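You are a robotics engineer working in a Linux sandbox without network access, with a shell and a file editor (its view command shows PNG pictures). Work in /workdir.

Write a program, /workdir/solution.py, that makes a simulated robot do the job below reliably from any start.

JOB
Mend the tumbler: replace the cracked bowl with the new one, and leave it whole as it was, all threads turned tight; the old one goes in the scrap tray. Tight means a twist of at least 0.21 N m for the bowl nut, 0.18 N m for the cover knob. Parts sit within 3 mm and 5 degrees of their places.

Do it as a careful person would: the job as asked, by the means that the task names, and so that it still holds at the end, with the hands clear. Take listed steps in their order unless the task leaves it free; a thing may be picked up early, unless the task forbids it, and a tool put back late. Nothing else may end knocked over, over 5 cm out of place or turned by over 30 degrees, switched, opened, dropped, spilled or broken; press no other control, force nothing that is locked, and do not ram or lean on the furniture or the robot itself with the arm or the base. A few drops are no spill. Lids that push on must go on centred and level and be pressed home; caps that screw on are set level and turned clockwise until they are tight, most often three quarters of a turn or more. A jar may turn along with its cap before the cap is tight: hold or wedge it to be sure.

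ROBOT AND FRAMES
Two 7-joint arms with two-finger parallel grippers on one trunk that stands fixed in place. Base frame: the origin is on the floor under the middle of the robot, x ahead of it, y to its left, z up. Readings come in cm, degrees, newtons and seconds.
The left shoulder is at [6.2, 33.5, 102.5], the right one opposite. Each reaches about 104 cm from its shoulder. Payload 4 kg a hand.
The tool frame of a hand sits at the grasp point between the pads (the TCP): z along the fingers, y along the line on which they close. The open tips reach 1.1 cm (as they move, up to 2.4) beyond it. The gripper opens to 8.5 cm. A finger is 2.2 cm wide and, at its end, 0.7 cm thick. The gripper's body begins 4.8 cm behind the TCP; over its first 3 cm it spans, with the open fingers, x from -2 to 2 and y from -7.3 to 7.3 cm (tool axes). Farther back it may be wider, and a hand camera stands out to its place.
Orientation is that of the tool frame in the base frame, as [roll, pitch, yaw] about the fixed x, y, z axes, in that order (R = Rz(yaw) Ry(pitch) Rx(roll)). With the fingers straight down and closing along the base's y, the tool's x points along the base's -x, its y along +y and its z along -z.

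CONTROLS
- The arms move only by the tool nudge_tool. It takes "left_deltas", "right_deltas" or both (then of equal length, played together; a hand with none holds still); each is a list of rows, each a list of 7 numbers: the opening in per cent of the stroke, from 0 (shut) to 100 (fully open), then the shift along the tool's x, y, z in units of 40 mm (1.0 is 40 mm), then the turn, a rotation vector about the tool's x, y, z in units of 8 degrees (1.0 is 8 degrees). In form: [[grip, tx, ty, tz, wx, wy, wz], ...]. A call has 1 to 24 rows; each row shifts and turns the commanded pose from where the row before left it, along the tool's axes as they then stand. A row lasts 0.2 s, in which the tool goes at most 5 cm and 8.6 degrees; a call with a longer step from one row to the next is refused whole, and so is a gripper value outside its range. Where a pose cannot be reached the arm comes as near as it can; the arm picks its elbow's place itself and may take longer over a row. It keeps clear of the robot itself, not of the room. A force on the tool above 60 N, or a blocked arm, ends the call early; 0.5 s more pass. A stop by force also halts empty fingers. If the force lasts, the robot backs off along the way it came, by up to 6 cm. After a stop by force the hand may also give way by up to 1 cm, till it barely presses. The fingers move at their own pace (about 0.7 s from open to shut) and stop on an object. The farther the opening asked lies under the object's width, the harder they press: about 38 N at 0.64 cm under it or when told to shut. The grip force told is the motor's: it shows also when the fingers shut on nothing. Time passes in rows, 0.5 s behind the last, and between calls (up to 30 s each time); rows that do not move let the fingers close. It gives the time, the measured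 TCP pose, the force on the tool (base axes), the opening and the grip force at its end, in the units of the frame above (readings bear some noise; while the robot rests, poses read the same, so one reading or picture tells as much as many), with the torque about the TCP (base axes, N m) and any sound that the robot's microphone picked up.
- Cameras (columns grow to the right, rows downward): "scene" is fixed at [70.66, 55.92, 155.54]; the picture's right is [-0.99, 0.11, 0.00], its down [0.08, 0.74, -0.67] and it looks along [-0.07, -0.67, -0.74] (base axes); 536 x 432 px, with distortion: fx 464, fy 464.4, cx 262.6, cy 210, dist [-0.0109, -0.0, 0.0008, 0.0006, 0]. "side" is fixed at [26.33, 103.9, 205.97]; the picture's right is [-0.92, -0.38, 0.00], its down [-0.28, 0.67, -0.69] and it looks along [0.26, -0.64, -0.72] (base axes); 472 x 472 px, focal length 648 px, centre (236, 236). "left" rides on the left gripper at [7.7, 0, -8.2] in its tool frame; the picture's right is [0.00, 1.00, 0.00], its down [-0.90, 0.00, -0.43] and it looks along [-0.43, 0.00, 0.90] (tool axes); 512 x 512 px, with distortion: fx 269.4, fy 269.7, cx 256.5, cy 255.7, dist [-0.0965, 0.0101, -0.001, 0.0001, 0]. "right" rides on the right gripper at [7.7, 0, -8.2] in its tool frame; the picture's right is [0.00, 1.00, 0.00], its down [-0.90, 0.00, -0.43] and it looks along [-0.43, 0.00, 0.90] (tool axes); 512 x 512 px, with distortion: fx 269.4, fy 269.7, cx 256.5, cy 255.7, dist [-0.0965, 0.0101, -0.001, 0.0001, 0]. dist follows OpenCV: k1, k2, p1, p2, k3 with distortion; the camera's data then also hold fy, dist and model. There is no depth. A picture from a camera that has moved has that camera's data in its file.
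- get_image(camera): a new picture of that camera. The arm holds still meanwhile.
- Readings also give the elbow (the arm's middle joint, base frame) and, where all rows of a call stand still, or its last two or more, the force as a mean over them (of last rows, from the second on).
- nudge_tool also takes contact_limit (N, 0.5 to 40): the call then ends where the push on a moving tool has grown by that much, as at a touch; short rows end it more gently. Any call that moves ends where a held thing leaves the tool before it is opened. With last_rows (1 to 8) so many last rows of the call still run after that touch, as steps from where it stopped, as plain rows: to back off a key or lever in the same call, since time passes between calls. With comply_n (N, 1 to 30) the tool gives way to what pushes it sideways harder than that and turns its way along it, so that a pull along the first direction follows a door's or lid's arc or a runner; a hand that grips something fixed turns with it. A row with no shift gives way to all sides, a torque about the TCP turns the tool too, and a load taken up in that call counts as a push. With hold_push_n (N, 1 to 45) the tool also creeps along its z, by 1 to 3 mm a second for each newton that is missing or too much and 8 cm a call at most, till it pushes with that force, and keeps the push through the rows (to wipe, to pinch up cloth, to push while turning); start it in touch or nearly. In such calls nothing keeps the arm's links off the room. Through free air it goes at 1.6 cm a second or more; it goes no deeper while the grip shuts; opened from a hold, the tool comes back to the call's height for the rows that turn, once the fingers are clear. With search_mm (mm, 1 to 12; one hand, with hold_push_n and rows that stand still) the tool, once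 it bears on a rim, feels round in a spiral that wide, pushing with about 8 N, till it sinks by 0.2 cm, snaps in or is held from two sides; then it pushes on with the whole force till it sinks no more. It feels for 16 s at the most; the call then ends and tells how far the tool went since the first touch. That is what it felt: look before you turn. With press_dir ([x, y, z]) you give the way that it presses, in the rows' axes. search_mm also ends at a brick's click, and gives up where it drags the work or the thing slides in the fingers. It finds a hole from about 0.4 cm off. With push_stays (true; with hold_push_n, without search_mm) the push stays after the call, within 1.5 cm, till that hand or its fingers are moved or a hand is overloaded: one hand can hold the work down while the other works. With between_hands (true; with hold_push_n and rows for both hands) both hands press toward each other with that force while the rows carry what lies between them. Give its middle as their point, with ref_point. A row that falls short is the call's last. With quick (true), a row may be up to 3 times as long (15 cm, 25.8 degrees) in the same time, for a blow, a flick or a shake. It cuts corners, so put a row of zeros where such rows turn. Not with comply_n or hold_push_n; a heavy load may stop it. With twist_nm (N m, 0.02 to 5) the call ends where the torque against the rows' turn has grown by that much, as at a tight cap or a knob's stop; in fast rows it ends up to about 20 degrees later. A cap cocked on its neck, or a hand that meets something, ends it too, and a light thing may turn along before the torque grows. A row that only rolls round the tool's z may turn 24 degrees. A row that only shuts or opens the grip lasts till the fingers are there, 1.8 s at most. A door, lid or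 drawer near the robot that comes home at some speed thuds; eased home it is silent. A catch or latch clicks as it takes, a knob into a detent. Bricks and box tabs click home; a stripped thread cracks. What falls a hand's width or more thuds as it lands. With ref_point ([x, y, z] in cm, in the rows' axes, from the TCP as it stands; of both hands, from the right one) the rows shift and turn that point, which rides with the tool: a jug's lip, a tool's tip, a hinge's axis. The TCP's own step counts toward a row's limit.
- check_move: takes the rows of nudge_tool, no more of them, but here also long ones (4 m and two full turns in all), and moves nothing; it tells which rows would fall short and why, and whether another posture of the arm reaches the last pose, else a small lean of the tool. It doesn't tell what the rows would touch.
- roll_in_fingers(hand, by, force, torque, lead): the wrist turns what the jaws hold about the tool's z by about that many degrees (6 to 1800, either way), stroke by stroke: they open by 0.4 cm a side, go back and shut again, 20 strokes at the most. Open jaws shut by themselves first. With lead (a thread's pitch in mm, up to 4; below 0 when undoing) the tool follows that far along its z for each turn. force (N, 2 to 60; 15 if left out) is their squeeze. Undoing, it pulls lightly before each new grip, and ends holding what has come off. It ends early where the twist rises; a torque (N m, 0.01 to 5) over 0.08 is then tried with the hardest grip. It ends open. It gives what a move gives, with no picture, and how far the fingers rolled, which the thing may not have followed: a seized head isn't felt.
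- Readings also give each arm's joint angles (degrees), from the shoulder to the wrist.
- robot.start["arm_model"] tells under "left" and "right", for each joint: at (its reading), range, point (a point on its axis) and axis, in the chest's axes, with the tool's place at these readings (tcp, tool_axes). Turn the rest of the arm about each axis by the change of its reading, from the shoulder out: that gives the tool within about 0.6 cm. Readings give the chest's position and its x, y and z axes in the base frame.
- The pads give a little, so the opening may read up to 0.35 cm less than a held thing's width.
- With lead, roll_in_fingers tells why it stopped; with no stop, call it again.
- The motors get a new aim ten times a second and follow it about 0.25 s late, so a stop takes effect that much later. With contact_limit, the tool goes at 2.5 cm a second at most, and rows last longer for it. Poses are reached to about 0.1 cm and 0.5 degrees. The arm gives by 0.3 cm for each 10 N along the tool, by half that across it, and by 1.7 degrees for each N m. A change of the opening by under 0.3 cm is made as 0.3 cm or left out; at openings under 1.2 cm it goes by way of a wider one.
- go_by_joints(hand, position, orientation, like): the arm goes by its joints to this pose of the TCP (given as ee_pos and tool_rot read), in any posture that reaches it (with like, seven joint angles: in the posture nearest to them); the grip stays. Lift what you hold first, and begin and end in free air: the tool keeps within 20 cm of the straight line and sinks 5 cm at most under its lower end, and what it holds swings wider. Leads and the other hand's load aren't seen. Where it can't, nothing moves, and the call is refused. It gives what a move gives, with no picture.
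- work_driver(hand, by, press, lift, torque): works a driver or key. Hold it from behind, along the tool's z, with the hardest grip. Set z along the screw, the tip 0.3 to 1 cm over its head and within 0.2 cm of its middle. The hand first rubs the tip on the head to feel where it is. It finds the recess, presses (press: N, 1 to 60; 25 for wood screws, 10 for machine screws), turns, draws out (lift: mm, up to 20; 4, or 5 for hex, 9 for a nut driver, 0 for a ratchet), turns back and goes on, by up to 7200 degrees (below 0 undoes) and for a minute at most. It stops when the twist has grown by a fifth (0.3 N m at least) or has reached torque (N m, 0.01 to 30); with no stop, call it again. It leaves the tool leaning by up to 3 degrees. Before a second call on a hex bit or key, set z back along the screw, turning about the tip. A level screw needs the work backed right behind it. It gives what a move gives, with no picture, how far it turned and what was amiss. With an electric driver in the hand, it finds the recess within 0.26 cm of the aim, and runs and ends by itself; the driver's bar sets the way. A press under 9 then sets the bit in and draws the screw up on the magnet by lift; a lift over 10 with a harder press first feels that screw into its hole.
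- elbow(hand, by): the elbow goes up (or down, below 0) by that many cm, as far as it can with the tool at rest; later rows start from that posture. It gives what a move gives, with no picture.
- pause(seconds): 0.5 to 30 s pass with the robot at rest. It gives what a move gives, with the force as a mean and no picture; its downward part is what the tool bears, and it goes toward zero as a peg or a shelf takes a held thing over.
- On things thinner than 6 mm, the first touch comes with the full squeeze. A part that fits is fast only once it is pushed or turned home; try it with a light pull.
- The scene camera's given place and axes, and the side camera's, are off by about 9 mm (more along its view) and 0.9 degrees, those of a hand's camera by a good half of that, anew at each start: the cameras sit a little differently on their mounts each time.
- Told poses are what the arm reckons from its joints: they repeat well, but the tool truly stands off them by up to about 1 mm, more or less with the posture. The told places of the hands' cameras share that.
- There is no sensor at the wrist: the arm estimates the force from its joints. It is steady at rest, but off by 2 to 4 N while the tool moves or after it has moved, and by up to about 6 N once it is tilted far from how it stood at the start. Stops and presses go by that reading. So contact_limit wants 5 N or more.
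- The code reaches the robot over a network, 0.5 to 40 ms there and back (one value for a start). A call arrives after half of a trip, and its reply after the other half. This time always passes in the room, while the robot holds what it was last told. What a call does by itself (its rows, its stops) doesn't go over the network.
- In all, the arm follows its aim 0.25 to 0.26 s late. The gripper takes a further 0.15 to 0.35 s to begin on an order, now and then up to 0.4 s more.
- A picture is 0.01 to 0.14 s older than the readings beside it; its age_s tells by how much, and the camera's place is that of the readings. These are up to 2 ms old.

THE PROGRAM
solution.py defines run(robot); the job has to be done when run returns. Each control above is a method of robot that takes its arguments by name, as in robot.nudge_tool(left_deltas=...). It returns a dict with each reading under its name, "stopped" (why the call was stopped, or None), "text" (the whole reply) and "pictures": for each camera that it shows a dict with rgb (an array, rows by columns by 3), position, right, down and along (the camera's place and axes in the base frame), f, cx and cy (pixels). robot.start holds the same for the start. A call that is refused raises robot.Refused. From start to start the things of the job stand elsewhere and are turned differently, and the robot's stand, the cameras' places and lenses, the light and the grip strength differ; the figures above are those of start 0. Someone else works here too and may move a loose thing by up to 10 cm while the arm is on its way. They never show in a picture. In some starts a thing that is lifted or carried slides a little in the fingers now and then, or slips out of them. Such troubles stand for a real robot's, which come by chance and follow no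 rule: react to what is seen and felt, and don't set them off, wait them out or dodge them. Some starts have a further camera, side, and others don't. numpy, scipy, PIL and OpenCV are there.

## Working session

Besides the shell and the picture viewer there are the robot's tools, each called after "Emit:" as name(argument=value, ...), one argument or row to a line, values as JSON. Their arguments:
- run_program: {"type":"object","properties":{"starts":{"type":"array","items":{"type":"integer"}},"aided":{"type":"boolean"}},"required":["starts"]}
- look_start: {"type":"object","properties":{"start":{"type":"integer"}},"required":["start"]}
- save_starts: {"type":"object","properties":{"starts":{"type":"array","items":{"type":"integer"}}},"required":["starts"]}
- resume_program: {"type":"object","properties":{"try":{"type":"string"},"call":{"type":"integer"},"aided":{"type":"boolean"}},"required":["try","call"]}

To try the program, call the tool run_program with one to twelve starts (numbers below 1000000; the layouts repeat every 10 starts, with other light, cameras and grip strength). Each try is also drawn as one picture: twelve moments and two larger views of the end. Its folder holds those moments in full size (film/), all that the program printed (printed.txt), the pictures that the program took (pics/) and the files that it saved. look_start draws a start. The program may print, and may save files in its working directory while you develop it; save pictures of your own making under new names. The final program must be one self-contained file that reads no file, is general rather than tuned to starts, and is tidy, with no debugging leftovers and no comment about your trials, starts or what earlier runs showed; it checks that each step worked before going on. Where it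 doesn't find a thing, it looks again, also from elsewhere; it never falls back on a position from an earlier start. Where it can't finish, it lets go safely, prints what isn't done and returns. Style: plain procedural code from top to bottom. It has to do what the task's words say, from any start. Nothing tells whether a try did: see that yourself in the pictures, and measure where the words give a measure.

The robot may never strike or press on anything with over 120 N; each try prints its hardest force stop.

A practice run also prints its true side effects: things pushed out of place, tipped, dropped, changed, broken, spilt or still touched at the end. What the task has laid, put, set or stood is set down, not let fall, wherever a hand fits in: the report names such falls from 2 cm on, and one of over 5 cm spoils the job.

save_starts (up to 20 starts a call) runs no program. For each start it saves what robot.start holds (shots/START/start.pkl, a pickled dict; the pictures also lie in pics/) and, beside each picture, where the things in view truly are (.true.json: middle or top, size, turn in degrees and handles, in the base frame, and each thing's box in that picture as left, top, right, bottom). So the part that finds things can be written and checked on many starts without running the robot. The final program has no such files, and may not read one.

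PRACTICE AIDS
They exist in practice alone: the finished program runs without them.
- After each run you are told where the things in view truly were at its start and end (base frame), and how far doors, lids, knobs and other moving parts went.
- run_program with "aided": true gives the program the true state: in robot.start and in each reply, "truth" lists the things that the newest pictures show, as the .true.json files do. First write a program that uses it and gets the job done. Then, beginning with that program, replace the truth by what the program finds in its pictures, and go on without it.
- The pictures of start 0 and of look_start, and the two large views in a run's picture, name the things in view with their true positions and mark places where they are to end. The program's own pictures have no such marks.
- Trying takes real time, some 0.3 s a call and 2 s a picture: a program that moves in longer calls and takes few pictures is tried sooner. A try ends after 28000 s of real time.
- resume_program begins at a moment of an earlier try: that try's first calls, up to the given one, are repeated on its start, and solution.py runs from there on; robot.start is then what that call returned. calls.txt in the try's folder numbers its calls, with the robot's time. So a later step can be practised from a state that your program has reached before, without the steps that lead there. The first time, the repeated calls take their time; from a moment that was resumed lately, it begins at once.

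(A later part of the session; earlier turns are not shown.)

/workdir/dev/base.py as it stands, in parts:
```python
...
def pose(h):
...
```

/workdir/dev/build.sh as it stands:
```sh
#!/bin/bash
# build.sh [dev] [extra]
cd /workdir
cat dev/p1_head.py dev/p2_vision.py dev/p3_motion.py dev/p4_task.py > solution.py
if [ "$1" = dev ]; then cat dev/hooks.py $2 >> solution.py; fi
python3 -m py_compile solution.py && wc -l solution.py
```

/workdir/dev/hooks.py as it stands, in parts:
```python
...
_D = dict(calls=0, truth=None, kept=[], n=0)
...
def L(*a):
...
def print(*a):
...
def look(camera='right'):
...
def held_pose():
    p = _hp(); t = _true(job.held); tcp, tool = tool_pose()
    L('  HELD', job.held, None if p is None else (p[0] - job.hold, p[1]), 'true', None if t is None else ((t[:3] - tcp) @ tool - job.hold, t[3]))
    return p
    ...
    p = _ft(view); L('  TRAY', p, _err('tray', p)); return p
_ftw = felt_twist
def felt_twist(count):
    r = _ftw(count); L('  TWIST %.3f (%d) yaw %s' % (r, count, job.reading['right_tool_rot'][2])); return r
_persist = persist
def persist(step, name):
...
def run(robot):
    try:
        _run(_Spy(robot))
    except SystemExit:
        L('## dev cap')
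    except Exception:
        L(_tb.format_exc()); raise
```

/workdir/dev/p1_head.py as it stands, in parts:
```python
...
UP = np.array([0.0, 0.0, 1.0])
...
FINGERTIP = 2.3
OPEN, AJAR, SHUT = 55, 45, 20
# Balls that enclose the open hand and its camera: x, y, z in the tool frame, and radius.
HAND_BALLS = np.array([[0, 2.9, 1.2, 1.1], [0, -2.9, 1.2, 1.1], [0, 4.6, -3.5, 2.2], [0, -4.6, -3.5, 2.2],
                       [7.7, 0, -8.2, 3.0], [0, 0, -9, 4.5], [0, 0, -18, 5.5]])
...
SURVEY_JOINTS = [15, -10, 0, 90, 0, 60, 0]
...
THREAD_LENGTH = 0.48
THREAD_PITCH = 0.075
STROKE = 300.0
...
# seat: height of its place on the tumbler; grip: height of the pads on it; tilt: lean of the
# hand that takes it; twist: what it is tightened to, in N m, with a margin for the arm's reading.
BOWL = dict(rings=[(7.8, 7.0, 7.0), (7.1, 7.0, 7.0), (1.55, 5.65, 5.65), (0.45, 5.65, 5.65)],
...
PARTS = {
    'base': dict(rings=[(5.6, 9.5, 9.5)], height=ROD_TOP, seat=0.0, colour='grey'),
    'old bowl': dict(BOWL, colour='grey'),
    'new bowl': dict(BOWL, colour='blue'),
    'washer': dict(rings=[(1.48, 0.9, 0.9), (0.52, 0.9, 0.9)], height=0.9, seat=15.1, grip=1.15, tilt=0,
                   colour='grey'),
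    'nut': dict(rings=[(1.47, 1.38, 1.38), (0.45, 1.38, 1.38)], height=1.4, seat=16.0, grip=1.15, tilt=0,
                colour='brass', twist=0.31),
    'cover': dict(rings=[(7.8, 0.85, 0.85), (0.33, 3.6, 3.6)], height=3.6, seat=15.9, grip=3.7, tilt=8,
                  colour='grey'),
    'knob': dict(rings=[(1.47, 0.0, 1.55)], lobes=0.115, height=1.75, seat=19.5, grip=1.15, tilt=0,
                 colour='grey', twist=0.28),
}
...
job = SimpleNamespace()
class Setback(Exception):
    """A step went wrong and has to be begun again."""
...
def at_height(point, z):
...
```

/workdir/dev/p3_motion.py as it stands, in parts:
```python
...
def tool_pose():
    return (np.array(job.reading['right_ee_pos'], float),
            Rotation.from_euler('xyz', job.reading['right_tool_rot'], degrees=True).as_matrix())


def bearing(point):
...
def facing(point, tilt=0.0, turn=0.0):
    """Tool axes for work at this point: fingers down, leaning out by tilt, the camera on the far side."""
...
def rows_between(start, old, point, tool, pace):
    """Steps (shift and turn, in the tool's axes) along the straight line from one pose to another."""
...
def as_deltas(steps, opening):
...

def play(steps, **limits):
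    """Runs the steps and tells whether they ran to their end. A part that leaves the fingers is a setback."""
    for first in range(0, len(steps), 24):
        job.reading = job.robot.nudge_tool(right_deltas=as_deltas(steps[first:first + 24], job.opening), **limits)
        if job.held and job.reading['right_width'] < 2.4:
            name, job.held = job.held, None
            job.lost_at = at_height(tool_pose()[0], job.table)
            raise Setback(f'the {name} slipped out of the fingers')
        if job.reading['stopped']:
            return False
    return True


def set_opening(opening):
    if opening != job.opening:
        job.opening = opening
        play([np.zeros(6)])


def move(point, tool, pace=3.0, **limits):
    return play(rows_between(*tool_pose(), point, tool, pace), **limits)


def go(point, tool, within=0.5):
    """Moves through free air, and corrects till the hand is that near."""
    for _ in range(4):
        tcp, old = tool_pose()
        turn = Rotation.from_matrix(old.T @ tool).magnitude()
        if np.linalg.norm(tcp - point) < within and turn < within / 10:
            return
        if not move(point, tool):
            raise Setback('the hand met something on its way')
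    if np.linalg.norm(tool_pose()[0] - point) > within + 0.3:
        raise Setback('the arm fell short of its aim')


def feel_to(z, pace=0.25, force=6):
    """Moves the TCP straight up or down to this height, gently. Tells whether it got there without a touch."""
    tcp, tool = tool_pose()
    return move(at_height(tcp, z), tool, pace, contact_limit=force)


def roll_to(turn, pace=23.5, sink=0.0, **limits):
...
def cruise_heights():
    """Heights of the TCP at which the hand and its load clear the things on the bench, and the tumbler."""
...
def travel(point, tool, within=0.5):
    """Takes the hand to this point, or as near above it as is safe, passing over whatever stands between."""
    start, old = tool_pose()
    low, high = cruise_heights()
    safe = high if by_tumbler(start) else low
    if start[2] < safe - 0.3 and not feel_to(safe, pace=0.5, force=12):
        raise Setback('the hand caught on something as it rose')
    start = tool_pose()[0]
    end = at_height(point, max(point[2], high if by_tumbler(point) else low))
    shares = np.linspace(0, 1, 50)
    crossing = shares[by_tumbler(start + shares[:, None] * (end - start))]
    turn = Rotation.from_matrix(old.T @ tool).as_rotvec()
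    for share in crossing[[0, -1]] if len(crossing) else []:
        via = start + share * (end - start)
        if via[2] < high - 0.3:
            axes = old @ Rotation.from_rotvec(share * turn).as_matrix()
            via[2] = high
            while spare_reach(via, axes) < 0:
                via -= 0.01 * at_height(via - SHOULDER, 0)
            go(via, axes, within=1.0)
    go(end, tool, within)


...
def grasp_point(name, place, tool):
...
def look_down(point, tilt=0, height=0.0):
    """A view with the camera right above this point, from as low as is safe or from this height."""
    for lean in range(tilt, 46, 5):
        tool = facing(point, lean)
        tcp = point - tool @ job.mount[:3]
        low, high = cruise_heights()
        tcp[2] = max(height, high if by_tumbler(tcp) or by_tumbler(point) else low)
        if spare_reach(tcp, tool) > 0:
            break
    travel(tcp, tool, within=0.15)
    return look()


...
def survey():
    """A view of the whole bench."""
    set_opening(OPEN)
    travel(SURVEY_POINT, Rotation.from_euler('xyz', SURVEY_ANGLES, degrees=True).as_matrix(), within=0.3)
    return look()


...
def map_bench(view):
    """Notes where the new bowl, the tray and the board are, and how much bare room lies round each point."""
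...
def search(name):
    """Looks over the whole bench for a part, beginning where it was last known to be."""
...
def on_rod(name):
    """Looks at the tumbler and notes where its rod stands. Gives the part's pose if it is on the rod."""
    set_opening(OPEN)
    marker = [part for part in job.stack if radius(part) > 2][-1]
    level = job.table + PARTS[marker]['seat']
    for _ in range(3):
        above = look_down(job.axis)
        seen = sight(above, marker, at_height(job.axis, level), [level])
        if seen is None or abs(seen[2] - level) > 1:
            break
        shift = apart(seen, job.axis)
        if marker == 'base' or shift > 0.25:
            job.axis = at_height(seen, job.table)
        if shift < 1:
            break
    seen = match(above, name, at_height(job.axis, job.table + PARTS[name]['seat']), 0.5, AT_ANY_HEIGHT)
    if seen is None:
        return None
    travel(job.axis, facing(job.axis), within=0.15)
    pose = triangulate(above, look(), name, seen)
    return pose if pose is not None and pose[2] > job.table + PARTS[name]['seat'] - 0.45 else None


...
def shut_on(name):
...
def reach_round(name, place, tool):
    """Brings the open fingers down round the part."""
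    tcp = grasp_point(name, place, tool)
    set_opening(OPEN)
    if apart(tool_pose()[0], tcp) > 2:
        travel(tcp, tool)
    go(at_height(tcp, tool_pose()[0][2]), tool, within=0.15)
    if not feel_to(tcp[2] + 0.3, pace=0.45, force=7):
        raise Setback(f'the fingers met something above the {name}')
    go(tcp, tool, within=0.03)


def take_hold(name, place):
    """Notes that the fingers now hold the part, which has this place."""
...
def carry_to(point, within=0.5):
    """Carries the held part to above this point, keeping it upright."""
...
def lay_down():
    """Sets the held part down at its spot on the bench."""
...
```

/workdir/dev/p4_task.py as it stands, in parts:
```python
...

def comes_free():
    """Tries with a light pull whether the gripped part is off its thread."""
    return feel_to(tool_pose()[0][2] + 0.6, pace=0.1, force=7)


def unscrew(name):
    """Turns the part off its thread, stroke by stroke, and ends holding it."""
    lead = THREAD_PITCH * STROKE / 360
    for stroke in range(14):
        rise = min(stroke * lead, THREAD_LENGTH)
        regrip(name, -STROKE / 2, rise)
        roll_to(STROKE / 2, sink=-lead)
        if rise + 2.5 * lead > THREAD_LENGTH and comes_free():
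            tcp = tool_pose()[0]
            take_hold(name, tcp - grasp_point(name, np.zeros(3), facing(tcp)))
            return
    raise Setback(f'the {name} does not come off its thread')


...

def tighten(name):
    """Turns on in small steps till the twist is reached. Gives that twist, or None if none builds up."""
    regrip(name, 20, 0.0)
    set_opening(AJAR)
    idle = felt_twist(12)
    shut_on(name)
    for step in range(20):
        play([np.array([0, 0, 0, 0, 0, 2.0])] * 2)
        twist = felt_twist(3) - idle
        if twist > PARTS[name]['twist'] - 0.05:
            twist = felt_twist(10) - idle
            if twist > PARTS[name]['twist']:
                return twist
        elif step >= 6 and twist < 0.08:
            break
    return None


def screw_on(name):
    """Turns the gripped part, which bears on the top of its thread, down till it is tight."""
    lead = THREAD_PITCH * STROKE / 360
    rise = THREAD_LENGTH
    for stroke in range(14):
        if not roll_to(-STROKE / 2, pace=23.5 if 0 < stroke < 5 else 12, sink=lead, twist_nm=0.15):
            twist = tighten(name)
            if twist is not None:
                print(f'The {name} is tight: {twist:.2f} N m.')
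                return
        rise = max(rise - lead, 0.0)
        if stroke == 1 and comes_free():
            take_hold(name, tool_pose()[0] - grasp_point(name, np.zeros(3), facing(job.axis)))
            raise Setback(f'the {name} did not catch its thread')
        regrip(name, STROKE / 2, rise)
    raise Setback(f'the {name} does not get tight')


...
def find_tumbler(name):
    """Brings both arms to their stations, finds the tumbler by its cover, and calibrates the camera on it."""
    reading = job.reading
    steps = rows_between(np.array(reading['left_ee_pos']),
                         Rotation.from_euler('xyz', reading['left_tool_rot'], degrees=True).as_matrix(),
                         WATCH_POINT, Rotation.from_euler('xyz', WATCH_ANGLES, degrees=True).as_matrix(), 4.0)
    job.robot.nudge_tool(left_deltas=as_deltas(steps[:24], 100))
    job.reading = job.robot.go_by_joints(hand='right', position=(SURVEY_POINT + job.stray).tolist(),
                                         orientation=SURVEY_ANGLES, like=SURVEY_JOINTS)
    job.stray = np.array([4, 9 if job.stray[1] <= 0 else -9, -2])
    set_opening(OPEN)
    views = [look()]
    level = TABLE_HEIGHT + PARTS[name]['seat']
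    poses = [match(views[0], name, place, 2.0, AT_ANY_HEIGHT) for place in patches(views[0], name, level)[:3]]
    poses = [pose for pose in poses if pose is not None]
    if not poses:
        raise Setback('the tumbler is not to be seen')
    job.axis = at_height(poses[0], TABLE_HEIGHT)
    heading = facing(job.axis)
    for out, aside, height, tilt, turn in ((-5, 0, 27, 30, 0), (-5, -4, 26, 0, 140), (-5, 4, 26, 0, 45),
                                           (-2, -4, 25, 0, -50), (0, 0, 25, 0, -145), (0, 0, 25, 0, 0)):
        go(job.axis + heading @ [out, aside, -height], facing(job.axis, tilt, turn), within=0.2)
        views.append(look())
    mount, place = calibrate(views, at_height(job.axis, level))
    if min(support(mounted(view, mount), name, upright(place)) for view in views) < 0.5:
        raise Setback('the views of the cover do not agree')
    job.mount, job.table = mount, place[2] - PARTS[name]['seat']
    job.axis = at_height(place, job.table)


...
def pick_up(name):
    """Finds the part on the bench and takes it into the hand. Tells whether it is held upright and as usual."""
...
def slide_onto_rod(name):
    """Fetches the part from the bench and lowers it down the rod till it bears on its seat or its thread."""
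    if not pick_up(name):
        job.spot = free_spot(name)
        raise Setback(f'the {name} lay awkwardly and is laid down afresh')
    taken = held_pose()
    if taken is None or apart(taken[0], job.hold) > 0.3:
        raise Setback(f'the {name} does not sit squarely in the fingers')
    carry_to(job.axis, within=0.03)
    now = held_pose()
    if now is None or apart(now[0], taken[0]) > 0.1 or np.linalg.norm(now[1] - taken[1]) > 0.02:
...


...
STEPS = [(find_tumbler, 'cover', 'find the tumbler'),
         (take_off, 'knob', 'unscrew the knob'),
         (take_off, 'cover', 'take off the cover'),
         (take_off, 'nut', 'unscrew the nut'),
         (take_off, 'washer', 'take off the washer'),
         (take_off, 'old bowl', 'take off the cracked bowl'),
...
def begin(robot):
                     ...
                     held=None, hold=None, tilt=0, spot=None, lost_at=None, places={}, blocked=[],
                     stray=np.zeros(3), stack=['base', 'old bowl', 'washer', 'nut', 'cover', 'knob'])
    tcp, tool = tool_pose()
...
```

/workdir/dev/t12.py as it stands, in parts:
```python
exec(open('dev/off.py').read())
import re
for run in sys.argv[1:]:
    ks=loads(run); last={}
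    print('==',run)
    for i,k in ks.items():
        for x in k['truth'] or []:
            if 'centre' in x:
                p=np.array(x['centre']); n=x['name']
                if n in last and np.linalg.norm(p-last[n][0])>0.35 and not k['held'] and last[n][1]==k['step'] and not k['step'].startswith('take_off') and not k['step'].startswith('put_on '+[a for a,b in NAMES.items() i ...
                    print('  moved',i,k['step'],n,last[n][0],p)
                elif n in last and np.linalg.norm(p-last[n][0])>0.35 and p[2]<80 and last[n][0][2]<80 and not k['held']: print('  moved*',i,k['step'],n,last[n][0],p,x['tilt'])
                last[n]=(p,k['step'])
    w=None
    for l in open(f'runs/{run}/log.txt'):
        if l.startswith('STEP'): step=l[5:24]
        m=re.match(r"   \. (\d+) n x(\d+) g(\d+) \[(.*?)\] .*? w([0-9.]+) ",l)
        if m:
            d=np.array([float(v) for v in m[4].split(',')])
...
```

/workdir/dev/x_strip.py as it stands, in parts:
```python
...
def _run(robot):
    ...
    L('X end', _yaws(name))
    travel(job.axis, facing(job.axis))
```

```bash
cd /workdir; python3 - <<'EOF'
import re
def sub(path, old, new):
    s=open(path).read()
    assert s.count(old)==1, (path, old, s.count(old))
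    open(path,'w').write(s.replace(old,new))
def subf(path, name, new):
    s=open(path).read()
    m=re.search(r'^def %s\(.*?(?=^def |^# ---|^STEPS|\Z)'%name, s, re.S|re.M)
    open(path,'w').write(s[:m.start()]+(new.strip('\n')+'\n\n\n' if new else '')+s[m.end():])
open('dev/ed.py','w').write('''import re
def sub(path, old, new):
    path='/workdir/dev/'+path
    s=open(path).read()
    assert s.count(old)==1, (path, old, s.count(old))
    open(path,'w').write(s.replace(old,new))
def subf(path, name, new):
    path='/workdir/dev/'+path
    s=open(path).read()
    m=re.search(r'^def %s\\(.*?(?=^def |^# ---|^STEPS|\\Z)'%name, s, re.S|re.M)
    open(path,'w').write(s[:m.start()]+(new.strip('\\n')+'\\n\\n\\n' if new else '')+s[m.end():])
P1,P2,P3,P4='p1_head.py','p2_vision.py','p3_motion.py','p4_task.py'
''')
EOF
python3 - <<'EOF'
exec(open('/workdir/dev/ed.py').read())
sub(P1,"rings=[(1.47, 0.0, 1.55)], lobes=0.115","rings=[(1.48, 0.4, 1.6), (1.48, 1.6, 1.6)], lobes=0.114")
sub(P1,"twist=0.31","twist=0.21"); sub(P1,"twist=0.28","twist=0.18")
sub(P1,"twist: what it is tightened to, in N m, with a margin for the arm's reading.","twist: the least twist at which it is tight, in N m.")
subf(P3,'play','''
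def play(steps, **limits):
    """Runs the steps and tells whether they ran to their end. A part that leaves the fingers is a setback."""
    for first in range(0, len(steps), 24):
        rows = steps[first:first + 24]
        job.reading = job.robot.nudge_tool(right_deltas=as_deltas(rows, job.opening), **limits)
        tcp, tool = job.aim
        for row in rows:
            tcp, tool = tcp + tool @ row[:3], tool @ Rotation.from_rotvec(row[3:], degrees=True).as_matrix()
        job.aim = tool_pose() if job.reading['stopped'] else (tcp, tool)
        if job.held and job.reading['right_width'] < 2.4:
            name, job.held = job.held, None
            job.lost_at = at_height(tool_pose()[0], job.table)
            raise Setback(f'the {name} slipped out of the fingers')
        if job.reading['stopped']:
            return False
    return True
''')
subf(P3,'move','''
def move(point, tool, pace=3.0, **limits):
    """Rows count from the pose last commanded, which is kept in job.aim."""
    return play(rows_between(*job.aim, point, tool, pace), **limits)


def is_near(pose, point, tool, within):
    return (np.linalg.norm(pose[0] - point) < within
            and Rotation.from_matrix(pose[1].T @ tool).magnitude() < within / 8)
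''')
subf(P3,'go','''
def go(point, tool, within=0.5):
    """Moves through free air, and corrects till the hand is that near."""
    for _ in range(4):
        if not is_near(job.aim, point, tool, 0.02) and not move(point, tool):
            raise Setback('the hand met something on its way')
        if is_near(tool_pose(), point, tool, within):
            return
        job.aim = tool_pose()
    if not is_near(tool_pose(), point, tool, within + 0.3):
        raise Setback('the arm fell short of its aim')
''')
subf(P3,'feel_to','''
def feel_to(z, pace=0.25, force=6):
    """Moves the TCP straight up or down to this height, gently. Tells whether it got there without a touch."""
    tcp, tool = job.aim
    return move(at_height(tcp, z), tool, pace, contact_limit=force) and abs(tool_pose()[0][2] - z) < 0.2
''')
subf(P3,'roll_to','''
def hand_turn():
    """How many degrees the upright hand stands anticlockwise of its middle position."""
    tcp, tool = job.aim
    return (np.degrees(np.arctan2(tool[1, 0], tool[0, 0])) - bearing(tcp) + 180) % 360 - 180


def roll_to(turn, follow_thread=False, **limits):
    """Rolls the upright hand to this turn, rising or sinking with the thread if asked to."""
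    angle = hand_turn() - turn
    count = max(1, int(np.ceil(abs(angle) / 23.5)))
    sink = follow_thread * THREAD_PITCH * angle / 360
    return play([np.array([0, 0, sink, 0, 0, angle]) / count] * count, **limits)
''')
sub(P3,"travel(tcp, tool, within=0.15)\n    return look()","travel(tcp, tool)\n    return look()")
sub(P3,"        travel(tcp, tool, within=0.15)\n        if radius","        travel(tcp, tool)\n        if radius")
sub(P3,"travel(job.axis, facing(job.axis), within=0.15)","travel(job.axis, facing(job.axis))")
sub(P3,"go(at_height(tcp, tool_pose()[0][2]), tool, within=0.15)","go(at_height(tcp, job.aim[0][2]), tool, within=EXACTLY)")
sub(P3,"""    if not feel_to(tcp[2] + 0.3, pace=0.45, force=7):
        raise Setback(f'the fingers met something above the {name}')
    go(tcp, tool, within=0.03)
""","""    if not feel_to(tcp[2], pace=0.45, force=7):
        raise Setback(f'the fingers met something above the {name}')
""")
sub(P3,"    start, old = tool_pose()\n    low, high","    start, old = job.aim\n    low, high")
sub(P3,"    start = tool_pose()[0]\n    end =","    start = job.aim[0]\n    end =")
sub(P1,"OPEN, AJAR, SHUT = 55, 45, 20\n","OPEN, AJAR, SHUT = 55, 45, 20\nEXACTLY = 0.13\n")
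subf(P4,'regrip','''
def regrip(name, turn, rise=0.0):
    """Opens, rolls to this turn, and takes the threaded part again, which stands this far over its seat."""
    set_opening(AJAR)
    roll_to(turn)
    job.idle_torques.append(job.reading['right_wrist_torque'][2])
    tool = facing(job.axis, 0, turn)
    go(grasp_point(name, job.axis + (PARTS[name]['seat'] + rise) * UP, tool), tool, within=0.3)
    shut_on(name)
''')
subf(P4,'comes_free','''
def comes_free(name):
    """Tries with two light pulls whether the gripped part is off its thread; if it is, the hand holds it."""
    for _ in range(2):
        z = tool_pose()[0][2]
        feel_to(z + 0.3, pace=0.15, force=7)
        if tool_pose()[0][2] < z + 0.15:
            return False
    tcp, tool = tool_pose()
    take_hold(name, tcp - grasp_point(name, np.zeros(3), tool))
    feel_to(cruise_heights()[1], pace=0.5, force=12)
    roll_to(0)
    return True
''')
subf(P4,'unscrew','''
def unscrew(name):
    """Turns the part off its thread, stroke by stroke, and ends holding it."""
    lead = THREAD_PITCH * STROKE / 360
    for stroke in range(14):
        rise = min(stroke * lead, THREAD_LENGTH)
        regrip(name, -STROKE / 2, rise)
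        roll_to(STROKE / 2, follow_thread=True)
        if rise + 2 * lead > THREAD_LENGTH and comes_free(name):
            return
    raise Setback(f'the {name} does not come off its thread')
''')
subf(P4,'felt_twist','''
def felt_twist():
    """The torque about the upright, in N m, that turns the hand back, less what is read with empty fingers."""
    return job.reading['right_wrist_torque'][2] - np.mean(job.idle_torques[-16:])
''')
subf(P4,'tighten','''
def tighten(name):
    """Turns on in small steps till their mean twist is well over the one needed. Tells whether it came to that.

    The pads slip on the part at a twist that the thread bears, so it cannot be overdone.
    """
    regrip(name, 90)
    twists = []
    while len(twists) < 4 or (np.mean(twists[-8:]) > 0.12 and len(twists) < 24):
        roll_to(hand_turn() - 8)
        twists.append(felt_twist())
        if len(twists) >= 10 and np.mean(twists[-8:]) > PARTS[name]['twist'] + 0.04:
            print(f'The {name} is tight: {np.mean(twists[-8:]):.2f} N m.')
            return True
    return False
''')
subf(P4,'screw_on','''
def screw_on(name):
    """Turns the gripped part, which bears on the top of its thread, down till it is tight."""
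    for stroke in range(16):
        ran_free = roll_to(-STROKE / 2, follow_thread=True, twist_nm=0.25) and felt_twist() < 0.18
        if not ran_free and tighten(name):
            return
        if stroke == 1 and comes_free(name):
            raise Setback(f'the {name} did not catch its thread')
        regrip(name, STROKE / 2)
    raise Setback(f'the {name} does not get tight')
''')
sub(P4,"""        unscrew(name)
        feel_to(cruise_heights()[1], pace=0.5, force=12)
        roll_to(0)
""","        unscrew(name)\n")
sub(P4,"carry_to(job.axis, within=0.03)","carry_to(job.axis, within=EXACTLY)")
sub(P4,"like=SURVEY_JOINTS)\n","like=SURVEY_JOINTS)\n    job.aim = tool_pose()\n")
sub(P4,"facing(job.axis, tilt, turn), within=0.2)","facing(job.axis, tilt, turn))")
sub(P4,"stray=np.zeros(3), ","stray=np.zeros(3), idle_torques=[],\n                     ")
sub(P4,"    tcp, tool = tool_pose()\n    told","    tcp, tool = job.aim = tool_pose()\n    told")
sub(P3,"as_matrix(), within=0.3)","as_matrix())")
sub('hooks.py',"""def felt_twist(count):
    r = _ftw(count); L('  TWIST %.3f (%d) yaw %s' % (r, count, job.reading['right_tool_rot'][2])); return r""",
"""def felt_twist():
    r = _ftw(); L('  TWIST %.3f yaw %s' % (r, job.reading['right_tool_rot'][2])); return r
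_play = play
def play(steps, **limits):
    r = _play(steps, **limits)
    e = tool_pose()[0] - job.aim[0]
    _D.setdefault('aimerr', []).append(np.r_[e, job.opening])
    if np.linalg.norm(e) > 0.2 or (r and 'commanded pose' in job.reading['text']): L('  AIM off', e.round(2), 'commanded pose' in job.reading['text'])
    return r""")
sub('hooks.py',"""    except SystemExit:""","""        e = np.array(_D['aimerr']); e = e[e[:, 3] > 30]; L('AIMERR', e.mean(0), e.std(0))
    except SystemExit:""")
EOF
cat > dev/x_carry.py <<'EOF'

def _rel(tag):
    job.robot.get_image(camera='scene')
    tcp, tool = tool_pose()
    for x in _D['truth']:
        if x['name'] == 'new bowl':
            L('X', tag, 't', job.reading['time_s'], 'rel', (np.array(x['centre']) - tcp).round(2), 'at', x['centre'], 'tilt', x['tilt'], 'w', job.reading['right_width'], 'g', job.reading['right_grasp_force'])

def _carry(name):
    _rel('before')
    pick_up(name)
    home = job.spot
    _rel('gripped')
    feel_to(cruise_heights()[0], pace=0.5, force=12)
    _rel('lifted')
    tcp, tool = job.aim
    go(tcp + [-8, -8, 8], tool); go(tcp, tool)
    _rel('carried')
    job.spot = home
    lay_down()

def _run(robot):
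    begin(robot)
    persist(find_tumbler, 'cover')
    map_bench(survey())
    for k in range(9):
        persist(_carry, 'new bowl')
    name = 'knob'
    on_rod(name)
    reach_round(name, at_height(job.axis, job.table + PARTS[name]['seat']), facing(job.axis))
    r = robot.roll_in_fingers(hand='right', by=40, force=60, torque=0.6, lead=0.75)
    L('X roll', r['text'][:330].replace('\n', ' | '), [l for l in r['text'].split('\n') if 'roll' in l or 'sound' in l])
    job.reading = r; job.aim = tool_pose()
    job.robot.get_image(camera='scene')
    L('X yaws', {x['name']: x['yaw'] for x in _D['truth'] if 'knob' in x['name'] or 'base' in x['name']})
    job.opening = 0; set_opening(OPEN)
    travel(job.axis, facing(job.axis))
EOF
dev/build.sh dev dev/x_carry.py
```

```text
1132 solution.py
```

Emit:
run_program(
  starts=[22,24,25,26,27,28,29,30,31,32,33,34],
  aided=true,
)

```text
start 22: the program crashed; ended at 60 s after 32 calls; force stops 0; side effects: none; picture: runs/011_start22/film.png
truly, at the start (base frame, cm): vibratory tumbler base middle [66.4, -14.6, 84.3], turned -105.0 degrees; new bowl middle [73.7, -40.1, 78.4], turned 81.0 degrees; tumbler cover middle [66.4, -14.6, 91.7], turned -105.0 degrees; cover knob middle [66.4, -14.6, 94.4], turned -105.0 degrees; cracked bowl middle [66.4, -14.6, 87.0], turned -105.0 degrees; scrap tray top [71.1, 11.3, 74.4], turned -77.0 degrees
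truly, at the end (base frame, cm): vibratory tumbler base middle [66.4, -14.6, 84.3], turned -105.0 degrees; new bowl middle [68.0, -46.0, 78.4], turned 80.0 degrees; tumbler cover middle [66.4, -14.6, 91.7], turned -105.0 degrees; cover knob middle [66.4, -14.6, 94.4], turned -105.0 degrees; cracked bowl middle [66.4, -14.6, 87.0], turned -105.0 degrees; scrap tray top [71.1, 11.3, 74.4], turned -77.0 degrees; tumbler parts board middle [72.9, -42.8, 74.4], turned -81.0 degrees
[58 s] Setback: the new bowl slipped out of the fingers.
Traceback (most recent call last):
  File "solution.py", line 1090, in run
    _run(_Spy(robot))
    ~~~~^^^^^^^^^^^^^
  File "solution.py", line 1122, in _run
    persist(_carry, 'new bowl')
    ~~~~~~~^^^^^^^^^^^^^^^^^^^^
  File "solution.py", line 1086, in persist
    return _persist(step, name)
  File "solution.py", line 947, in persist
    step(name)
    ~~~~^^^^^^
  File "solution.py", line 1106, in _carry
    pick_up(name)
    ~~~~~~~^^^^^^
  File "solution.py", line 843, in pick_up
    pose = locate(name)
  File "solution.py", line 601, in locate
    above = look_down(job.places[name], PARTS[name]['tilt'])
                      ~~~~~~~~~~^^^^^^
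KeyError: 'new bowl'

start 24: the program ran to its end; ended at 296 s after 200 calls; force stops 0; side effects: none; picture: runs/011_start24/film.png
truly, at the start (base frame, cm): vibratory tumbler base middle [62.0, -6.6, 84.3], turned -57.0 degrees; new bowl middle [58.9, -31.7, 78.4], turned -91.0 degrees; tumbler cover middle [62.0, -6.6, 91.7], turned -57.0 degrees; cover knob middle [62.0, -6.6, 94.4], turned -57.0 degrees; cracked bowl middle [62.0, -6.6, 87.0], turned -57.0 degrees; scrap tray top [63.6, 16.8, 74.4], turned -98.0 degrees
truly, at the end (base frame, cm): vibratory tumbler base middle [62.0, -6.6, 84.3], turned -57.0 degrees; new bowl middle [58.6, -31.5, 78.4], turned -95.0 degrees; tumbler cover middle [62.0, -6.6, 91.7], turned -57.0 degrees; cover knob middle [62.0, -6.6, 94.4], turned -57.0 degrees; cracked bowl middle [62.0, -6.6, 87.0], turned -57.0 degrees; scrap tray top [63.6, 16.8, 74.4], turned -98.0 degrees; scrap tray middle [63.6, 16.8, 75.3], turned -98.0 degrees; tumbler leaflet middle [94.1, 0.6, 87.3], turned -76.0 degrees; tumbler parts board middle [69.7, -38.5, 74.4], turned -89.0 degrees

start 25: the program ran to its end; ended at 282 s after 198 calls; force stops 0; side effects: none; picture: runs/011_start25/film.png
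truly, at the start (base frame, cm): vibratory tumbler base middle [68.0, -18.4, 84.3], turned -88.0 degrees; new bowl middle [65.5, -57.7, 78.4], turned 103.0 degrees; tumbler cover middle [68.0, -18.4, 91.7], turned -88.0 degrees; cover knob middle [68.0, -18.4, 94.4], turned -88.0 degrees; cracked bowl middle [68.0, -18.4, 87.0], turned -88.0 degrees; scrap tray top [75.5, 11.7, 74.4], turned -86.0 degrees
truly, at the end (base frame, cm): vibratory tumbler base middle [68.0, -18.4, 84.3], turned -88.0 degrees; new bowl middle [65.1, -57.8, 78.4], turned 102.0 degrees; tumbler cover middle [68.0, -18.4, 91.7], turned -88.0 degrees; cover knob middle [68.0, -18.4, 94.4], turned -88.0 degrees; cracked bowl middle [68.0, -18.4, 87.0], turned -88.0 degrees; scrap tray top [75.5, 11.7, 74.4], turned -86.0 degrees; tumbler parts board middle [73.5, -47.2, 74.4], turned -91.0 degrees; scrap tray middle [75.5, 11.7, 75.3], turned -86.0 degrees; tumbler leaflet middle [105.8, -23.4, 87.3], turned -93.0 degrees

start 26: the program ran to its end; ended at 304 s after 198 calls; force stops 0; side effects: none; picture: runs/011_start26/film.png
truly, at the start (base frame, cm): vibratory tumbler base middle [68.3, -15.9, 84.3], turned -68.0 degrees; new bowl middle [63.3, -49.5, 78.4], turned 43.0 degrees; tumbler cover middle [68.3, -15.9, 91.7], turned -68.0 degrees; cover knob middle [68.3, -15.9, 94.4], turned -68.0 degrees; cracked bowl middle [68.3, -15.9, 87.0], turned -68.0 degrees; scrap tray top [72.9, 10.3, 74.4], turned -115.0 degrees; scrap tray middle [72.9, 10.3, 75.3], turned -115.0 degrees
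truly, at the end (base frame, cm): vibratory tumbler base middle [68.3, -15.9, 84.3], turned -68.0 degrees; new bowl middle [63.1, -49.3, 78.4], turned 43.0 degrees; tumbler cover middle [68.3, -15.9, 91.7], turned -68.0 degrees; cover knob middle [68.3, -15.9, 94.4], turned -68.0 degrees; cracked bowl middle [68.3, -15.9, 87.0], turned -68.0 degrees; scrap tray top [72.9, 10.3, 74.4], turned -115.0 degrees; scrap tray middle [72.9, 10.3, 75.3], turned -115.0 degrees; tumbler parts board middle [72.7, -47.5, 74.4], turned -84.0 degrees; tumbler leaflet middle [105.9, -18.5, 87.3], turned -81.0 degrees

start 27: the program ran to its end; ended at 278 s after 195 calls; force stops 0; side effects: none; picture: runs/011_start27/film.png
truly, at the start (base frame, cm): vibratory tumbler base middle [61.5, -4.3, 84.3], turned -107.0 degrees; new bowl middle [63.0, -42.3, 78.4], turned -53.0 degrees; tumbler cover middle [61.5, -4.3, 91.7], turned -107.0 degrees; cover knob middle [61.5, -4.3, 94.4], turned -107.0 degrees; cracked bowl middle [61.5, -4.3, 87.0], turned -107.0 degrees; scrap tray top [63.5, 20.8, 74.4], turned -73.0 degrees; scrap tray middle [63.5, 20.8, 75.3], turned -73.0 degrees
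truly, at the end (base frame, cm): vibratory tumbler base middle [61.5, -4.3, 84.3], turned -107.0 degrees; new bowl middle [62.6, -42.2, 78.4], turned -53.0 degrees; tumbler cover middle [61.5, -4.3, 91.7], turned -107.0 degrees; cover knob middle [61.5, -4.3, 94.4], turned -107.0 degrees; cracked bowl middle [61.5, -4.3, 87.0], turned -107.0 degrees; scrap tray top [63.5, 20.8, 74.4], turned -73.0 degrees; scrap tray middle [63.5, 20.8, 75.3], turned -73.0 degrees; tumbler leaflet middle [95.6, -5.2, 87.3], turned -88.0 degrees; tumbler parts board middle [67.0, -33.9, 74.4], turned -89.0 degrees

start 28: the program ran to its end; ended at 292 s after 195 calls; force stops 0; side effects: none; picture: runs/011_start28/film.png
truly, at the start (base frame, cm): vibratory tumbler base middle [69.5, -13.3, 84.3], turned -88.0 degrees; new bowl middle [74.2, -36.9, 78.4], turned 132.0 degrees; tumbler cover middle [69.5, -13.3, 91.7], turned -88.0 degrees; cover knob middle [69.5, -13.3, 94.4], turned -88.0 degrees; cracked bowl middle [69.5, -13.3, 87.0], turned -88.0 degrees; scrap tray top [71.5, 10.7, 74.4], turned -83.0 degrees
truly, at the end (base frame, cm): vibratory tumbler base middle [69.5, -13.3, 84.3], turned -88.0 degrees; new bowl middle [73.9, -36.6, 78.4], turned 132.0 degrees; tumbler cover middle [69.5, -13.3, 91.7], turned -88.0 degrees; cover knob middle [69.5, -13.3, 94.4], turned -88.0 degrees; cracked bowl middle [69.5, -13.3, 87.0], turned -88.0 degrees; scrap tray top [71.5, 10.7, 74.4], turned -83.0 degrees; scrap tray middle [71.5, 10.7, 75.3], turned -83.0 degrees; tumbler parts board middle [72.8, -45.5, 74.4], turned -91.0 degrees; tumbler leaflet middle [106.7, -19.8, 87.3], turned -90.0 degrees

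start 29: the program ran to its end; ended at 283 s after 201 calls; force stops 0; side effects: none; picture: runs/011_start29/film.png
truly, at the start (base frame, cm): vibratory tumbler base middle [67.9, -15.7, 84.3], turned -123.0 degrees; new bowl middle [65.0, -52.0, 78.4], turned -141.0 degrees; tumbler cover middle [67.9, -15.7, 91.7], turned -123.0 degrees; cover knob middle [67.9, -15.7, 94.4], turned -123.0 degrees; cracked bowl middle [67.9, -15.7, 87.0], turned -123.0 degrees; scrap tray top [75.4, 8.4, 74.4], turned -94.0 degrees
truly, at the end (base frame, cm): vibratory tumbler base middle [67.9, -15.7, 84.3], turned -123.0 degrees; new bowl middle [65.1, -51.7, 78.4], turned -140.0 degrees; tumbler cover middle [67.9, -15.7, 91.7], turned -123.0 degrees; cover knob middle [67.9, -15.7, 94.4], turned -123.0 degrees; cracked bowl middle [67.9, -15.7, 87.0], turned -123.0 degrees; scrap tray top [75.4, 8.4, 74.4], turned -94.0 degrees; scrap tray middle [75.4, 8.4, 75.3], turned -94.0 degrees; tumbler parts board middle [72.5, -42.2, 74.4], turned -93.0 degrees; tumbler leaflet middle [105.5, -24.1, 87.3], turned -85.0 degrees

start 30: the program crashed; ended at 165 s after 113 calls; force stops 0; side effects: none; picture: runs/011_start30/film.png
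truly, at the start (base frame, cm): vibratory tumbler base middle [68.4, -13.7, 84.3], turned -85.0 degrees; new bowl middle [63.5, -35.2, 78.4], turned -175.0 degrees; tumbler cover middle [68.4, -13.7, 91.7], turned -85.0 degrees; cover knob middle [68.4, -13.7, 94.4], turned -85.0 degrees; cracked bowl middle [68.4, -13.7, 87.0], turned -85.0 degrees; scrap tray top [63.1, 14.1, 74.4], turned -96.0 degrees; scrap tray middle [63.1, 14.1, 75.3], turned -96.0 degrees
truly, at the end (base frame, cm): vibratory tumbler base middle [68.4, -13.7, 84.3], turned -85.0 degrees; new bowl middle [63.1, -35.1, 78.4], turned -173.0 degrees; tumbler cover middle [68.4, -13.7, 91.7], turned -85.0 degrees; cover knob middle [68.4, -13.7, 94.4], turned -85.0 degrees; cracked bowl middle [68.4, -13.7, 87.0], turned -85.0 degrees; scrap tray top [63.1, 14.1, 74.4], turned -96.0 degrees; tumbler parts board middle [66.6, -44.8, 74.4], turned -87.0 degrees; tumbler leaflet middle [101.8, -15.1, 87.3], turned -109.0 degrees
[163 s] Setback: the new bowl slipped out of the fingers.
Traceback (most recent call last):
  File "solution.py", line 1090, in run
    _run(_Spy(robot))
    ~~~~^^^^^^^^^^^^^
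  File "solution.py", line 1122, in _run
    persist(_carry, 'new bowl')
    ~~~~~~~^^^^^^^^^^^^^^^^^^^^
  File "solution.py", line 1086, in persist
    return _persist(step, name)
  File "solution.py", line 947, in persist
    step(name)
    ~~~~^^^^^^
  File "solution.py", line 1106, in _carry
    pick_up(name)
    ~~~~~~~^^^^^^
  File "solution.py", line 843, in pick_up
    pose = locate(name)
  File "solution.py", line 601, in locate
    above = look_down(job.places[name], PARTS[name]['tilt'])
                      ~~~~~~~~~~^^^^^^
KeyError: 'new bowl'

start 31: the program ran to its end; ended at 294 s after 203 calls; force stops 0; side effects: none; picture: runs/011_start31/film.png
truly, at the start (base frame, cm): vibratory tumbler base middle [70.2, -12.1, 84.3], turned -34.0 degrees; new bowl middle [58.8, -52.4, 78.4], turned 60.0 degrees; tumbler cover middle [70.2, -12.1, 91.7], turned -34.0 degrees; cover knob middle [70.2, -12.1, 94.4], turned -34.0 degrees; cracked bowl middle [70.2, -12.1, 87.0], turned -34.0 degrees; scrap tray top [70.6, 15.6, 74.4], turned -86.0 degrees
truly, at the end (base frame, cm): vibratory tumbler base middle [70.2, -12.1, 84.3], turned -34.0 degrees; new bowl middle [58.6, -52.3, 78.4], turned 59.0 degrees; tumbler cover middle [70.2, -12.1, 91.7], turned -34.0 degrees; cover knob middle [70.2, -12.1, 94.4], turned -34.0 degrees; cracked bowl middle [70.2, -12.1, 87.0], turned -34.0 degrees; scrap tray top [70.6, 15.6, 74.4], turned -86.0 degrees; tumbler leaflet middle [101.4, -20.9, 87.3], turned -97.0 degrees; scrap tray middle [70.6, 15.6, 75.3], turned -86.0 degrees; tumbler parts board middle [68.2, -42.8, 74.4], turned -88.0 degrees

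start 32: the program ran to its end; ended at 297 s after 200 calls; force stops 0; side effects: none; picture: runs/011_start32/film.png
truly, at the start (base frame, cm): vibratory tumbler base middle [66.4, -14.6, 84.3], turned -105.0 degrees; new bowl middle [73.7, -40.1, 78.4], turned 81.0 degrees; tumbler cover middle [66.4, -14.6, 91.7], turned -105.0 degrees; cover knob middle [66.4, -14.6, 94.4], turned -105.0 degrees; cracked bowl middle [66.4, -14.6, 87.0], turned -105.0 degrees; scrap tray top [71.1, 11.3, 74.4], turned -77.0 degrees; scrap tray middle [71.1, 11.3, 75.3], turned -77.0 degrees
truly, at the end (base frame, cm): vibratory tumbler base middle [66.4, -14.6, 84.3], turned -105.0 degrees; new bowl middle [72.9, -40.0, 78.4], turned 81.0 degrees; tumbler cover middle [66.4, -14.6, 91.7], turned -105.0 degrees; cover knob middle [66.4, -14.6, 94.4], turned -105.0 degrees; cracked bowl middle [66.4, -14.6, 87.0], turned -105.0 degrees; scrap tray top [71.1, 11.3, 74.4], turned -77.0 degrees; scrap tray middle [71.1, 11.3, 75.3], turned -77.0 degrees; tumbler parts board middle [72.9, -42.8, 74.4], turned -81.0 degrees; tumbler leaflet middle [106.3, -9.3, 87.3], turned -84.0 degrees

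start 33: the program crashed; ended at 82 s after 50 calls; force stops 0; side effects: none; picture: runs/011_start33/film.png
truly, at the start (base frame, cm): vibratory tumbler base middle [69.8, -11.2, 84.3], turned -93.0 degrees; new bowl middle [59.2, -40.2, 78.4], turned 66.0 degrees; tumbler cover middle [69.8, -11.2, 91.7], turned -93.0 degrees; cover knob middle [69.8, -11.2, 94.4], turned -93.0 degrees; cracked bowl middle [69.8, -11.2, 87.0], turned -93.0 degrees; scrap tray top [64.3, 13.8, 74.4], turned -86.0 degrees; scrap tray middle [64.3, 13.8, 75.3], turned -86.0 degrees
truly, at the end (base frame, cm): vibratory tumbler base middle [69.8, -11.2, 84.3], turned -93.0 degrees; new bowl middle [59.2, -40.3, 78.4], turned 72.0 degrees; tumbler cover middle [69.8, -11.2, 91.7], turned -93.0 degrees; cover knob middle [69.8, -11.2, 94.4], turned -93.0 degrees; cracked bowl middle [69.8, -11.2, 87.0], turned -93.0 degrees; scrap tray top [64.3, 13.8, 74.4], turned -86.0 degrees; tumbler parts board middle [67.9, -38.3, 74.4], turned -85.0 degrees
[81 s] Setback: the new bowl slipped out of the fingers.
Traceback (most recent call last):
  File "solution.py", line 1090, in run
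    _run(_Spy(robot))
    ~~~~^^^^^^^^^^^^^
  File "solution.py", line 1122, in _run
    persist(_carry, 'new bowl')
    ~~~~~~~^^^^^^^^^^^^^^^^^^^^
  File "solution.py", line 1086, in persist
    return _persist(step, name)
  File "solution.py", line 947, in persist
    step(name)
    ~~~~^^^^^^
  File "solution.py", line 1106, in _carry
    pick_up(name)
    ~~~~~~~^^^^^^
  File "solution.py", line 843, in pick_up
    pose = locate(name)
  File "solution.py", line 601, in locate
    above = look_down(job.places[name], PARTS[name]['tilt'])
                      ~~~~~~~~~~^^^^^^
KeyError: 'new bowl'

start 34: the program ran to its end; ended at 280 s after 196 calls; force stops 0; side effects: none; picture: runs/011_start34/film.png
truly, at the start (base frame, cm): vibratory tumbler base middle [62.0, -6.5, 84.3], turned -57.0 degrees; new bowl middle [58.9, -31.7, 78.4], turned -91.0 degrees; tumbler cover middle [62.0, -6.5, 91.7], turned -57.0 degrees; cover knob middle [62.0, -6.5, 94.4], turned -57.0 degrees; cracked bowl middle [62.0, -6.5, 87.0], turned -57.0 degrees; scrap tray top [63.6, 16.8, 74.4], turned -98.0 degrees
truly, at the end (base frame, cm): vibratory tumbler base middle [62.0, -6.5, 84.3], turned -57.0 degrees; new bowl middle [58.7, -31.7, 78.4], turned -96.0 degrees; tumbler cover middle [62.0, -6.5, 91.7], turned -57.0 degrees; cover knob middle [62.0, -6.5, 94.4], turned -57.0 degrees; cracked bowl middle [62.0, -6.5, 87.0], turned -57.0 degrees; scrap tray top [63.6, 16.8, 74.4], turned -98.0 degrees; scrap tray middle [63.6, 16.8, 75.3], turned -98.0 degrees; tumbler leaflet middle [94.1, 0.6, 87.3], turned -76.0 degrees; tumbler parts board middle [69.7, -38.4, 74.4], turned -89.0 degrees
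```

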